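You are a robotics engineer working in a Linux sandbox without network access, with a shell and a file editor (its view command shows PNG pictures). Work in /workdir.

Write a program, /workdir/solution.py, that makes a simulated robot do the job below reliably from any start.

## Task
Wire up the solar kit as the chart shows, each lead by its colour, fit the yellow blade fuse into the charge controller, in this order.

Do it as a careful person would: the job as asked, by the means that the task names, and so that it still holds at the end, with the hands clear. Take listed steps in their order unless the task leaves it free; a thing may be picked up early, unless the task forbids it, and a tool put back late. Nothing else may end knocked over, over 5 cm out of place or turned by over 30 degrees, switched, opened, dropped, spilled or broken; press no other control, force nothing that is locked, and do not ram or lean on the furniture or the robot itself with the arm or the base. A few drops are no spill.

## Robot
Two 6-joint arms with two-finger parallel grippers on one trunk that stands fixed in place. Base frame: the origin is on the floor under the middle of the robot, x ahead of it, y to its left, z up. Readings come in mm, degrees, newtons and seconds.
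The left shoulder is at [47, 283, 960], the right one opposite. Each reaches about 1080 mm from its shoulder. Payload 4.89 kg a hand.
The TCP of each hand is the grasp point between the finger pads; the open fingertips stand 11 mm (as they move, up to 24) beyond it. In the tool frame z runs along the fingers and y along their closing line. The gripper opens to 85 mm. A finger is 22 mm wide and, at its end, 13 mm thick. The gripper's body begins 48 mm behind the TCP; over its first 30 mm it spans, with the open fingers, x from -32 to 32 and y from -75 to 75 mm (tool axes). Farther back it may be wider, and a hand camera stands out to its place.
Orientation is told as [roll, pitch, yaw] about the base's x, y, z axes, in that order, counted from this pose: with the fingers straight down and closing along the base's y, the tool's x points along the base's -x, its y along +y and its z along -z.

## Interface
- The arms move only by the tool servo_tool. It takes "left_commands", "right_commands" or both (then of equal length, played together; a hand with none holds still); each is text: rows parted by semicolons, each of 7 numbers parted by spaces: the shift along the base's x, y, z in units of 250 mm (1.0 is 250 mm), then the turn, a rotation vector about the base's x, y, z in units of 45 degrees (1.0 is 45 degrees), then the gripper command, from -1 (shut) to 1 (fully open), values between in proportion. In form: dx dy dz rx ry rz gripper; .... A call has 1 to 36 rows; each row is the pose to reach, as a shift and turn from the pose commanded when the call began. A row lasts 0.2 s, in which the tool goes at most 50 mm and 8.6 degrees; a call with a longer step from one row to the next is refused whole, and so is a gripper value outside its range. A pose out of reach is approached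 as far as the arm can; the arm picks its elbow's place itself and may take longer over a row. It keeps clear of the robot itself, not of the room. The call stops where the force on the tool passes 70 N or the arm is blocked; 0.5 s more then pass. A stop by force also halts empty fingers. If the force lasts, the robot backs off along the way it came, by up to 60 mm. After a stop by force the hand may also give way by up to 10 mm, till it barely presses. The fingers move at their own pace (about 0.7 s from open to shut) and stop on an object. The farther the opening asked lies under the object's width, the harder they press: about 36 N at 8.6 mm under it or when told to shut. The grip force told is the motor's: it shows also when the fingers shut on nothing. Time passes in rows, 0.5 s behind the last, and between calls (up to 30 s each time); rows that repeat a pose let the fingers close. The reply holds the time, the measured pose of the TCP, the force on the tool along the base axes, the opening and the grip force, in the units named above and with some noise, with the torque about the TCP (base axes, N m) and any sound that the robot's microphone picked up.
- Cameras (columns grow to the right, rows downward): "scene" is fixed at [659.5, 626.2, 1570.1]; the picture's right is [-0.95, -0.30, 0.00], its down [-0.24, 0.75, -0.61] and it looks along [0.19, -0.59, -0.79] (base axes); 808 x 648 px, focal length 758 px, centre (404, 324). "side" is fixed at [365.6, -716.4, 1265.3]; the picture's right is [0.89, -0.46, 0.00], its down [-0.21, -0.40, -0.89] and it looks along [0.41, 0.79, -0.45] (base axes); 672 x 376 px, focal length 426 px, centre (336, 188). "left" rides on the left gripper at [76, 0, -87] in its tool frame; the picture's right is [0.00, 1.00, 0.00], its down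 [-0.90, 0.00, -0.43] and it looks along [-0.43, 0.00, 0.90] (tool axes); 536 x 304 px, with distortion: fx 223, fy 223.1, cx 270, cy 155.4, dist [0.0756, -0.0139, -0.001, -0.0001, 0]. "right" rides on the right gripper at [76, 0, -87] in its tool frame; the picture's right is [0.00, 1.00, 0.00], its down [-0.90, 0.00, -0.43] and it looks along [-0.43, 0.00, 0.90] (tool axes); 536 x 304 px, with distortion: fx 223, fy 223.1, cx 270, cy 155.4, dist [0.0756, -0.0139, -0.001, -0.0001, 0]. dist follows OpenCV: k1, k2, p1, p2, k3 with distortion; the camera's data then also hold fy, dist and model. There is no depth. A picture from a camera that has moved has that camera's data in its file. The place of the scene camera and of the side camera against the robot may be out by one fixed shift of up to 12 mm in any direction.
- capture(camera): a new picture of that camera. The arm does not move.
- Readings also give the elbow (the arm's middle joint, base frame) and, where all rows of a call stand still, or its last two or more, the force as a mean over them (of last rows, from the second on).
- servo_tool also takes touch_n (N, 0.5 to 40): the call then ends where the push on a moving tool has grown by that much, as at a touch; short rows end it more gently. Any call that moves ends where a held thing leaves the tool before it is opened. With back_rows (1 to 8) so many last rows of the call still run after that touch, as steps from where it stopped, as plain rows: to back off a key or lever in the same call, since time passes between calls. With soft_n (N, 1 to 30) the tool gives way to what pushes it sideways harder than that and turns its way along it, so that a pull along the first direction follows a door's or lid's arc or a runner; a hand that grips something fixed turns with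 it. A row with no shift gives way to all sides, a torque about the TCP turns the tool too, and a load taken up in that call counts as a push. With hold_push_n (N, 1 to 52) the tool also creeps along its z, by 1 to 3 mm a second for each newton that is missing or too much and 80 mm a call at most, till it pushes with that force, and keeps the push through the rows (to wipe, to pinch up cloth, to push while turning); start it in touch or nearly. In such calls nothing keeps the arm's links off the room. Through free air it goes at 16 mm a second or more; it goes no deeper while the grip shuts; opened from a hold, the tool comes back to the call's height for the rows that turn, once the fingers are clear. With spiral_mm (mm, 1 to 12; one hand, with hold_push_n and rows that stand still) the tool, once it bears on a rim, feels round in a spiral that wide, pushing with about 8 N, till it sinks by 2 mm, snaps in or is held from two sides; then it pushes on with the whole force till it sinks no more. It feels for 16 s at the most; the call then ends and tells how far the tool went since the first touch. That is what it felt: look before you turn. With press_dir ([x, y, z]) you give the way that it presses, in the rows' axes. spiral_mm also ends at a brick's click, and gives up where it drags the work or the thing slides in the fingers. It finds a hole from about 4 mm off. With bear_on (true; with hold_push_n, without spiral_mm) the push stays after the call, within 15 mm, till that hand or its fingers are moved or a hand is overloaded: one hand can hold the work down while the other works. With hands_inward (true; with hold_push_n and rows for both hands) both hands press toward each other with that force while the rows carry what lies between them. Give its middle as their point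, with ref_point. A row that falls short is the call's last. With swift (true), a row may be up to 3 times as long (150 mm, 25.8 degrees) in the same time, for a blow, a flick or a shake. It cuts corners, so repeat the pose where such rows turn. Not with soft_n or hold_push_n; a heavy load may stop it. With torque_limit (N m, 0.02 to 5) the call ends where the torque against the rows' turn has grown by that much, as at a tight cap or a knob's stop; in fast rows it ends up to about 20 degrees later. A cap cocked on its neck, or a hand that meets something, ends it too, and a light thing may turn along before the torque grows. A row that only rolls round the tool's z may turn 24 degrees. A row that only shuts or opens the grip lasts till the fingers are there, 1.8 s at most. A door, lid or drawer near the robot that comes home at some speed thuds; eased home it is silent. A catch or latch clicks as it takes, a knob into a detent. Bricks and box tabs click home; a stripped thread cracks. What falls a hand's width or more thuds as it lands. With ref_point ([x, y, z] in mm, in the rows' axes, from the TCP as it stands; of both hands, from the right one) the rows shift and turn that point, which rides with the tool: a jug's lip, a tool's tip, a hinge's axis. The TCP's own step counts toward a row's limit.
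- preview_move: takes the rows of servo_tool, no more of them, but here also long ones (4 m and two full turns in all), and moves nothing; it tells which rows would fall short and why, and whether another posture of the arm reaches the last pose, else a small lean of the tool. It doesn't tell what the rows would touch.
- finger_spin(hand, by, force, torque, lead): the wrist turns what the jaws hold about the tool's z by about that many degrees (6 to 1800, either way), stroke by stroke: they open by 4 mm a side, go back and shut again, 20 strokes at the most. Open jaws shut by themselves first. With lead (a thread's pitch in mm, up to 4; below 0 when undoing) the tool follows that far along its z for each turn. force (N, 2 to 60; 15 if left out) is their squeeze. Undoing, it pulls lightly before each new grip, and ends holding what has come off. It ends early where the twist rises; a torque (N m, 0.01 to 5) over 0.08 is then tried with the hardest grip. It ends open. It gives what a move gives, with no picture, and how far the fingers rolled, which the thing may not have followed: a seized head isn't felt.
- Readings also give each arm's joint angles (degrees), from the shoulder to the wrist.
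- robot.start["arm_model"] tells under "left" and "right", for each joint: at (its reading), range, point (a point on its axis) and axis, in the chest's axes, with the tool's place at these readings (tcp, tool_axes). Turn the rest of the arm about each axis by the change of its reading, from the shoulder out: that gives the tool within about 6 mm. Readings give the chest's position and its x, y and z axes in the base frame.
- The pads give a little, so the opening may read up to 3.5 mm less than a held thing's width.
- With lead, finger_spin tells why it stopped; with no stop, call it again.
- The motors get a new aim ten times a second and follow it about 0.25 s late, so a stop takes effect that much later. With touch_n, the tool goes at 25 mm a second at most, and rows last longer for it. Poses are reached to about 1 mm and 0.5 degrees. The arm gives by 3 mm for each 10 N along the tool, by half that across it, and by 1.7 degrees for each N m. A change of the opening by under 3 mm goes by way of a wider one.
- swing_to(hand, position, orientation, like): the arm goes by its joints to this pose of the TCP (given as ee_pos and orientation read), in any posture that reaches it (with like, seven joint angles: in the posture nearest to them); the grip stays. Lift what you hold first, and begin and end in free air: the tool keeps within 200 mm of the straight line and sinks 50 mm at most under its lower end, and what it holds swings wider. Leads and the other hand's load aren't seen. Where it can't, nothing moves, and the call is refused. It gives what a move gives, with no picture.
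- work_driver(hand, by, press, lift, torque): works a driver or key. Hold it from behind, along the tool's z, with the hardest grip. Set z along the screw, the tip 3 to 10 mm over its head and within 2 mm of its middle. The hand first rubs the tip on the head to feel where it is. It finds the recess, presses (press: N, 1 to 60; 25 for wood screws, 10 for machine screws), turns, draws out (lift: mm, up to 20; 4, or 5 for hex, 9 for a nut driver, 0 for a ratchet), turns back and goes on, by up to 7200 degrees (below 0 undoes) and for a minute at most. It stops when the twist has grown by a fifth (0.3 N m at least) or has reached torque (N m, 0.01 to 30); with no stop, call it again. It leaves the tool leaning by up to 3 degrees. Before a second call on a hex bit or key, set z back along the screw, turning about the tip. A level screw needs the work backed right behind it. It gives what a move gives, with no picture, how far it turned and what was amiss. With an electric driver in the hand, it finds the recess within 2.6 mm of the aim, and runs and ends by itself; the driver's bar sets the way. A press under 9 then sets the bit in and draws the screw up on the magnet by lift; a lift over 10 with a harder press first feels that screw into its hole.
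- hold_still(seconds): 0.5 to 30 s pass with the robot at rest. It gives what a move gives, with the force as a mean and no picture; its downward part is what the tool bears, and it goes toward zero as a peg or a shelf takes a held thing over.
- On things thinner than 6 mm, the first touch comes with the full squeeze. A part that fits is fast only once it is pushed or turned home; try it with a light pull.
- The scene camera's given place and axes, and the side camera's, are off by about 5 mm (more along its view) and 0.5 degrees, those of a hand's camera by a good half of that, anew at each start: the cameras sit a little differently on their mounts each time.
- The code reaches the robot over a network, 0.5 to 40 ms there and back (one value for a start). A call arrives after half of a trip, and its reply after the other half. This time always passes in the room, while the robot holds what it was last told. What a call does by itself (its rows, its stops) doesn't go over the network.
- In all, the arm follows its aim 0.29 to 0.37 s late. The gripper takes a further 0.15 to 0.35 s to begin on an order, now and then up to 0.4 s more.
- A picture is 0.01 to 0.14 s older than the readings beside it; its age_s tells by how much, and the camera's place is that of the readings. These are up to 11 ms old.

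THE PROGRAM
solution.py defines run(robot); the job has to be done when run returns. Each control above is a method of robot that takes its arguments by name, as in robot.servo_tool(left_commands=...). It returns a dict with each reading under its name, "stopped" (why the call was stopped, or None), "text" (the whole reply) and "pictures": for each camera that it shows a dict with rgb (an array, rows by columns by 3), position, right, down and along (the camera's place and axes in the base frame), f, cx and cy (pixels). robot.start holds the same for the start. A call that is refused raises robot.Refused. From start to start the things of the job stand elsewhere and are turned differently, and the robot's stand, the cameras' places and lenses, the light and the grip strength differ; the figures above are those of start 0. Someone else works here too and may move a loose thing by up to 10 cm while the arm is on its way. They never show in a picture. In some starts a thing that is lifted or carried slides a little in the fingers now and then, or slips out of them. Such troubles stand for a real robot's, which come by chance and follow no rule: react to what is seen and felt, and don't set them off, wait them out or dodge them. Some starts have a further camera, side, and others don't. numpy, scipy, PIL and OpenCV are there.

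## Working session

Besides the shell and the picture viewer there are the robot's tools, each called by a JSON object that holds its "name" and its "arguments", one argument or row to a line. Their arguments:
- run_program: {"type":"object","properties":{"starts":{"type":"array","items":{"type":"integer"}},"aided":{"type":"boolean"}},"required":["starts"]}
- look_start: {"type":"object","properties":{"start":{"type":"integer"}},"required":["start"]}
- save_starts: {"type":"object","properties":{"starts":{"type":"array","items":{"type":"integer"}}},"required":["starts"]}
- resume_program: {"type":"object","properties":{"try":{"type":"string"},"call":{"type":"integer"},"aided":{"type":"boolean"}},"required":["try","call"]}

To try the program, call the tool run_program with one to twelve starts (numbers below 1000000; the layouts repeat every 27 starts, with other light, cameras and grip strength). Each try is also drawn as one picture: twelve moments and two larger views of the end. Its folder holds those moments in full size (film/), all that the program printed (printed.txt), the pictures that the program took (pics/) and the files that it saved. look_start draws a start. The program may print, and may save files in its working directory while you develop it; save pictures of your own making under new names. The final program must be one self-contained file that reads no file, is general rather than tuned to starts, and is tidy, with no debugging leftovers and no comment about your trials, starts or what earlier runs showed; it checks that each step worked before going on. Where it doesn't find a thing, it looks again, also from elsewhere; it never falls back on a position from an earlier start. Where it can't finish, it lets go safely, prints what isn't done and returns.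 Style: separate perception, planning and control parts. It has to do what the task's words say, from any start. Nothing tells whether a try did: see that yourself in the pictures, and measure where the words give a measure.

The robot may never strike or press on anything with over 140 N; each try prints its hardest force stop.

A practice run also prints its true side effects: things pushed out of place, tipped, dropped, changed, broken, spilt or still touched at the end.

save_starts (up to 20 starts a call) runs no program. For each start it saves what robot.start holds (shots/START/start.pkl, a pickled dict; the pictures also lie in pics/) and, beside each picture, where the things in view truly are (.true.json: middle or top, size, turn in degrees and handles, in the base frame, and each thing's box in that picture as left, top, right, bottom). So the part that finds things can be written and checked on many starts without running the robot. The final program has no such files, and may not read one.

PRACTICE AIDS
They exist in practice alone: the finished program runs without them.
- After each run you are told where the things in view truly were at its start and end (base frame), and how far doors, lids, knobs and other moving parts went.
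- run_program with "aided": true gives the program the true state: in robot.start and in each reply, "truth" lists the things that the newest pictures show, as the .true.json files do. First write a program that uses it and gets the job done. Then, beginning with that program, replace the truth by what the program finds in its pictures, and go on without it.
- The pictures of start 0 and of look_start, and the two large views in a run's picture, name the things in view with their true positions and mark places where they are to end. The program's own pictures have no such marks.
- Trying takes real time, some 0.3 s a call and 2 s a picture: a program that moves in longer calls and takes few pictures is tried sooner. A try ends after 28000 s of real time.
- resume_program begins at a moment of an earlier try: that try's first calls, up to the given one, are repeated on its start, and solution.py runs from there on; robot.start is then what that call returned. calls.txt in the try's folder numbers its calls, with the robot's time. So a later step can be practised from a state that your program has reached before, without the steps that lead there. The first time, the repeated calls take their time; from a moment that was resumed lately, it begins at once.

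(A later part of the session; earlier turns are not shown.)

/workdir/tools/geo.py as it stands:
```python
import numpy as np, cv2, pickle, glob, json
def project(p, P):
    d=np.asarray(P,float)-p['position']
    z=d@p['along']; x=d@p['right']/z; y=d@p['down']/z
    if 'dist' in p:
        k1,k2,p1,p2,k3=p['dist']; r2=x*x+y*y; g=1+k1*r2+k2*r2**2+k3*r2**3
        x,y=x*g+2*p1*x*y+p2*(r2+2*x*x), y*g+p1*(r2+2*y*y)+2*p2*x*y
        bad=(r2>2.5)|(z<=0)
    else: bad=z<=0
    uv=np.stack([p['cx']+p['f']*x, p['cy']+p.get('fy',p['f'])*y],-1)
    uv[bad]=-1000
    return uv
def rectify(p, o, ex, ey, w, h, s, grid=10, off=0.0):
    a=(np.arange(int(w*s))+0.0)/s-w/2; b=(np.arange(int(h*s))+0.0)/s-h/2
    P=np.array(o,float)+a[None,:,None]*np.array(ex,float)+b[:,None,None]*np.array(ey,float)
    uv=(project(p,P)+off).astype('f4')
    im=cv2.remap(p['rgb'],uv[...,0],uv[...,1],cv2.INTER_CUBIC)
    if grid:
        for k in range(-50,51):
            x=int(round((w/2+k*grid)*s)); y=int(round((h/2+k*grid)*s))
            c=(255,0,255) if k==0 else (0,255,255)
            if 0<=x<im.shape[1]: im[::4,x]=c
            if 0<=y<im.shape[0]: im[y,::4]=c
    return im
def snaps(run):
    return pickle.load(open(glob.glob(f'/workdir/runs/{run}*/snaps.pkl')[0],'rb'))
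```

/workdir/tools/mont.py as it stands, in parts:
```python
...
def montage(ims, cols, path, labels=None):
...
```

View /workdir/tmp/a.png

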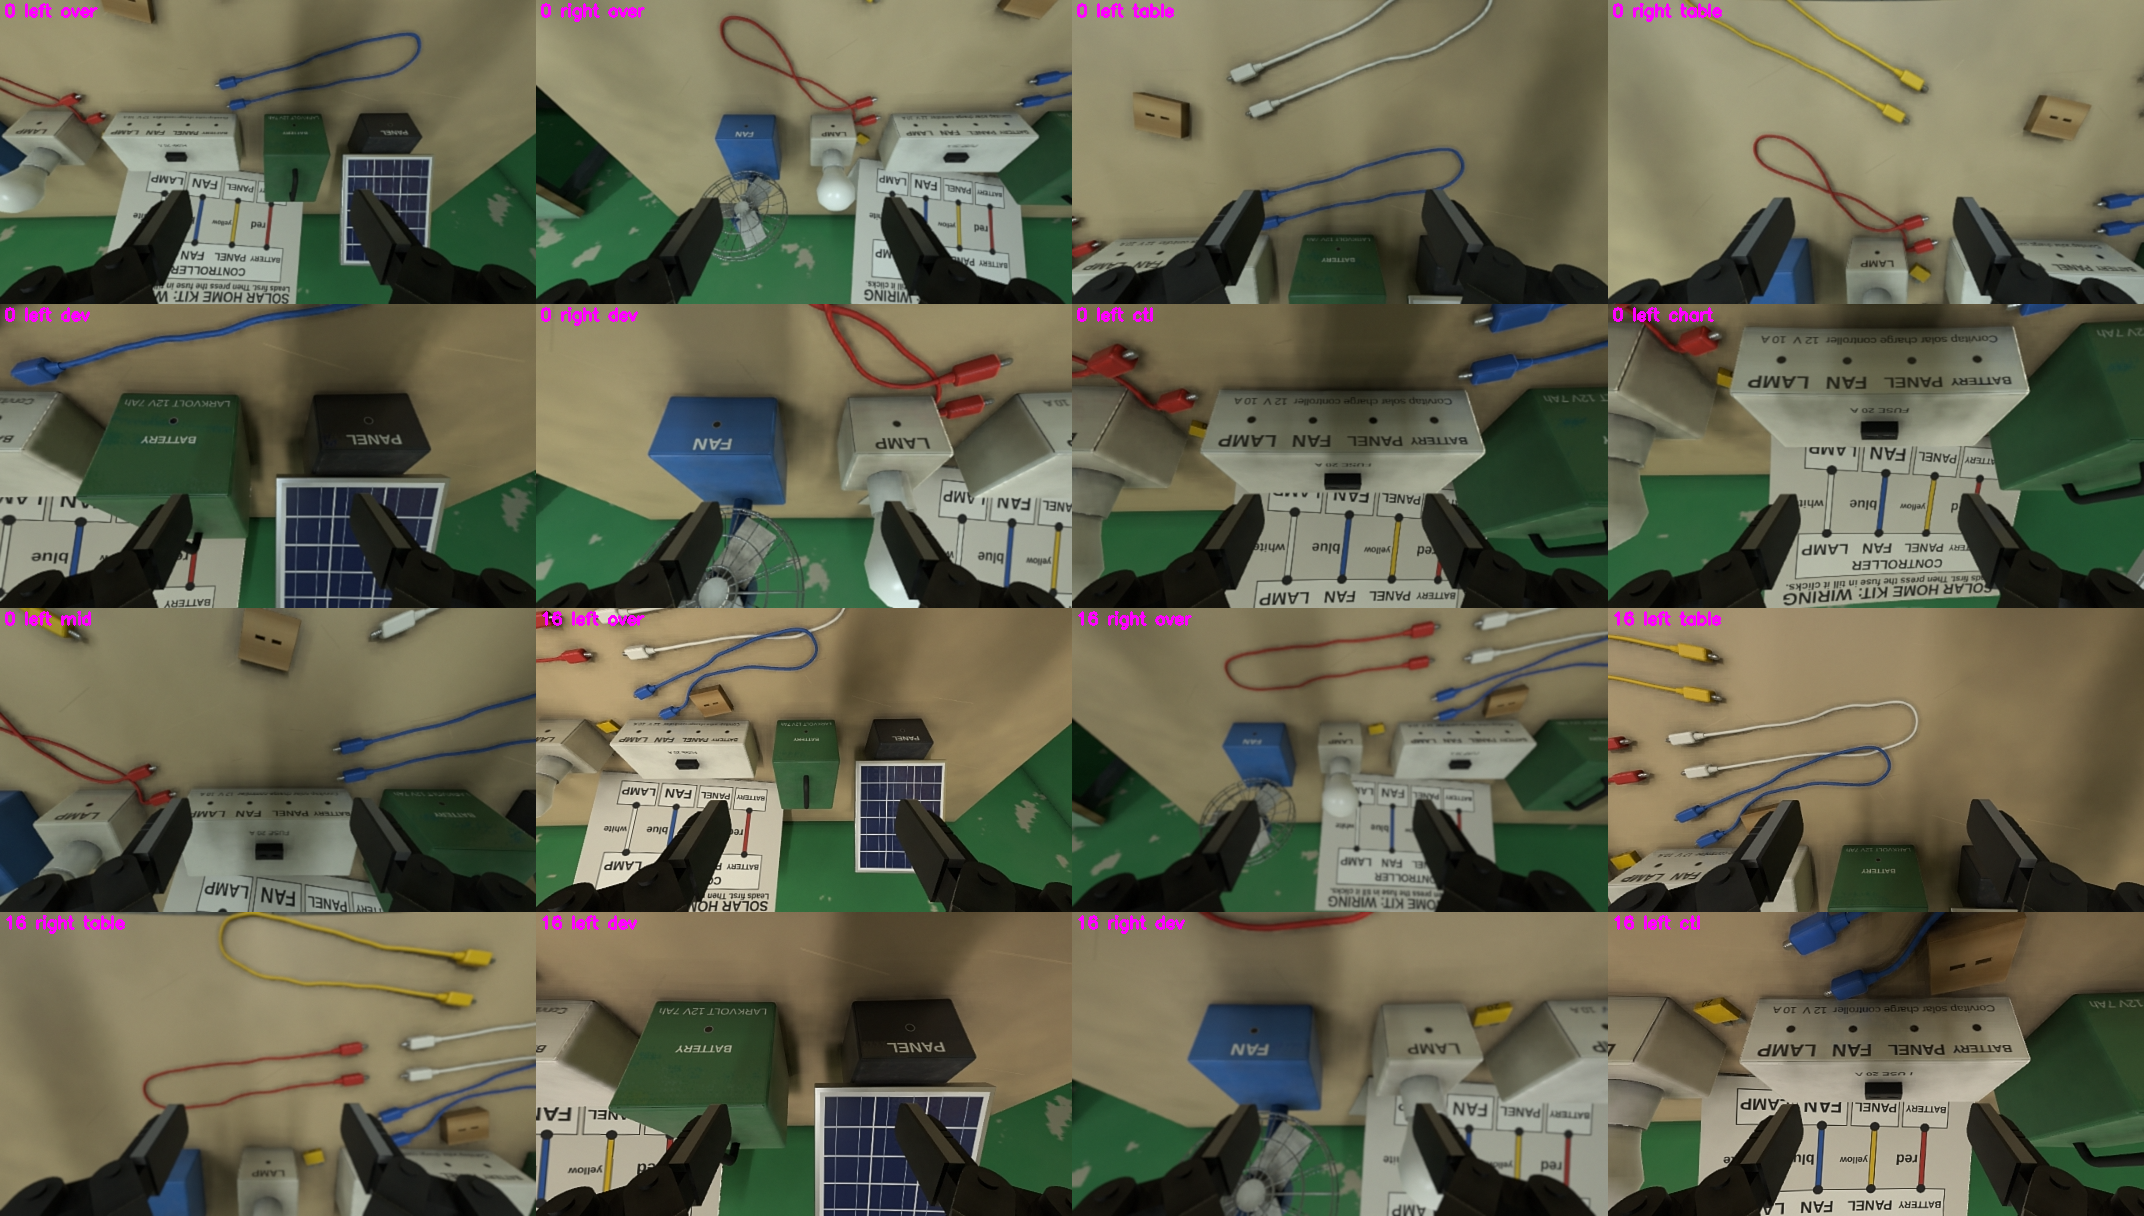

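```bash
cd /workdir; cat > tmp/col.py <<'EOF'
import sys; sys.path.insert(0,'tools')
from geo import *; from mont import montage
import collections
D=collections.defaultdict(list)
def chroma(rgb):
    l=np.log(rgb.astype('f4')+6); return np.stack([l[...,0]-l[...,1],l[...,2]-l[...,1],l[...,1]],-1)
ims=[]
for f in sorted(glob.glob('runs/005_*/snaps.pkl')):
    L=pickle.load(open(f,'rb'))
    T={(t['name'],tuple(t['centre'])):t for p in L for t in p['truth']}.values()
    y0=[t for t in T if t['name']=='charge controller'][0]['centre'][1]
    for p in L:
        if p['name'] in('chart',): continue
        c=chroma(p['rgb'])
        X,Y=np.meshgrid(np.arange(590,870,4.),np.arange(y0-500,y0+500,4.)); uv=project(p,np.stack([X,Y,X*0+740],-1).reshape(-1,3))
        ok=(uv[:,0]>0)&(uv[:,0]<535)&(uv[:,1]>0)&(uv[:,1]<185); uv=uv[ok].round().astype(int)
        tb=c[uv[:,1],uv[:,0]]; ref=np.median(tb,0); D['ref'].append(ref)
        t2=tb-ref; t2=t2[np.hypot(t2[:,0],t2[:,1])<0.15]; D['table'].extend(t2[::20])
        pts=[(t['name'],np.add(t['centre'],[0,0,3])) for t in T if 'lead' not in t['name'] and 'contr' not in t['name'] and 'chart' not in t['name']]
        pts+=[('ctlface',[880,y0,776]),('bat',[880,y0+240,776]),('pan',[880,y0+410,776]),('fan',[880,y0-400,776]),('lamp',[880,y0-240,776])]
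        for n,P in pts:
            u,v=project(p,np.array([P],float))[0].round().astype(int)
            if 3<u<532 and 3<v<185: D[n].append(np.median(c[v-1:v+2,u-1:u+2].reshape(-1,3),0)-ref)
        if p['name'] in('table','mid') and len(ims)<12 and ('t16' in f or 't20' in f or 't25' in f or 't8' in f):
            d=c-ref; ims.append(np.clip(np.dstack([128+d[...,0]*500,128+d[...,2]*100,128+d[...,1]*400]),0,255).astype('u1')[:200])
np.set_printoptions(precision=2,suppress=True,linewidth=150)
for k,v in D.items():
    v=np.array(v); print(k.ljust(20),len(v),*[np.percentile(v[:,i],[2,10,50,90,98]) for i in range(3)])
montage(ims,3,'tmp/a.png')
EOF
python3 tmp/col.py
```

```text
ref                  80 [0.04 0.08 0.11 0.16 0.18] [-0.37 -0.35 -0.3  -0.26 -0.24] [4.65 4.75 4.99 5.18 5.28]
table                18716 [-0.02 -0.01 -0.    0.01  0.03] [-0.07 -0.03 -0.    0.02  0.05] [-0.46 -0.24  0.01  0.14  0.23]
red barrel plug      80 [0.72 0.8  0.94 0.99 1.02] [0.05 0.07 0.11 0.15 0.17] [-1.1  -1.03 -0.86 -0.67 -0.58]
blue barrel plug     80 [-0.76 -0.69 -0.62 -0.51 -0.47] [0.74 0.77 0.82 0.86 0.88] [-0.82 -0.68 -0.49 -0.31 -0.24]
yellow blade fuse    37 [-0.11  0.06  0.08  0.09  0.1 ] [-1.9  -1.6  -1.38 -0.7   0.19] [-0.19 -0.06  0.1   0.29  0.42]
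ctlface              30 [-0.1  -0.09 -0.08 -0.07 -0.06] [0.01 0.05 0.14 0.15 0.17] [-0.24 -0.15  0.1   0.25  0.27]
bat                  23 [-0.75 -0.66 -0.53 -0.48 -0.46] [-0.21 -0.2  -0.19 -0.09 -0.01] [-0.74 -0.63 -0.52 -0.41 -0.4 ]
pan                  20 [-0.07 -0.05 -0.03 -0.01 -0.  ] [0.06 0.07 0.11 0.12 0.14] [-1.56 -1.38 -1.19 -1.12 -1.06]
lamp                 22 [-0.08 -0.08 -0.06 -0.05 -0.04] [0.06 0.07 0.09 0.12 0.14] [-0.15 -0.12 -0.04  0.08  0.16]
fan                  21 [-0.51 -0.5  -0.48 -0.44 -0.41] [0.58 0.59 0.61 0.65 0.66] [-0.63 -0.62 -0.57 -0.49 -0.4 ]
white barrel plug    35 [-0.12 -0.12 -0.1  -0.1  -0.09] [0.18 0.19 0.2  0.22 0.24] [0.25 0.3  0.34 0.43 0.55]
fuse rest            41 [0.06 0.07 0.08 0.11 0.17] [-0.42 -0.18 -0.13 -0.1  -0.07] [-0.97 -0.45 -0.15  0.    0.09]
yellow barrel plug   31 [0.02 0.05 0.07 0.08 0.09] [-1.32 -1.17 -0.87 -0.75 -0.6 ] [0.08 0.11 0.16 0.22 0.25]
```

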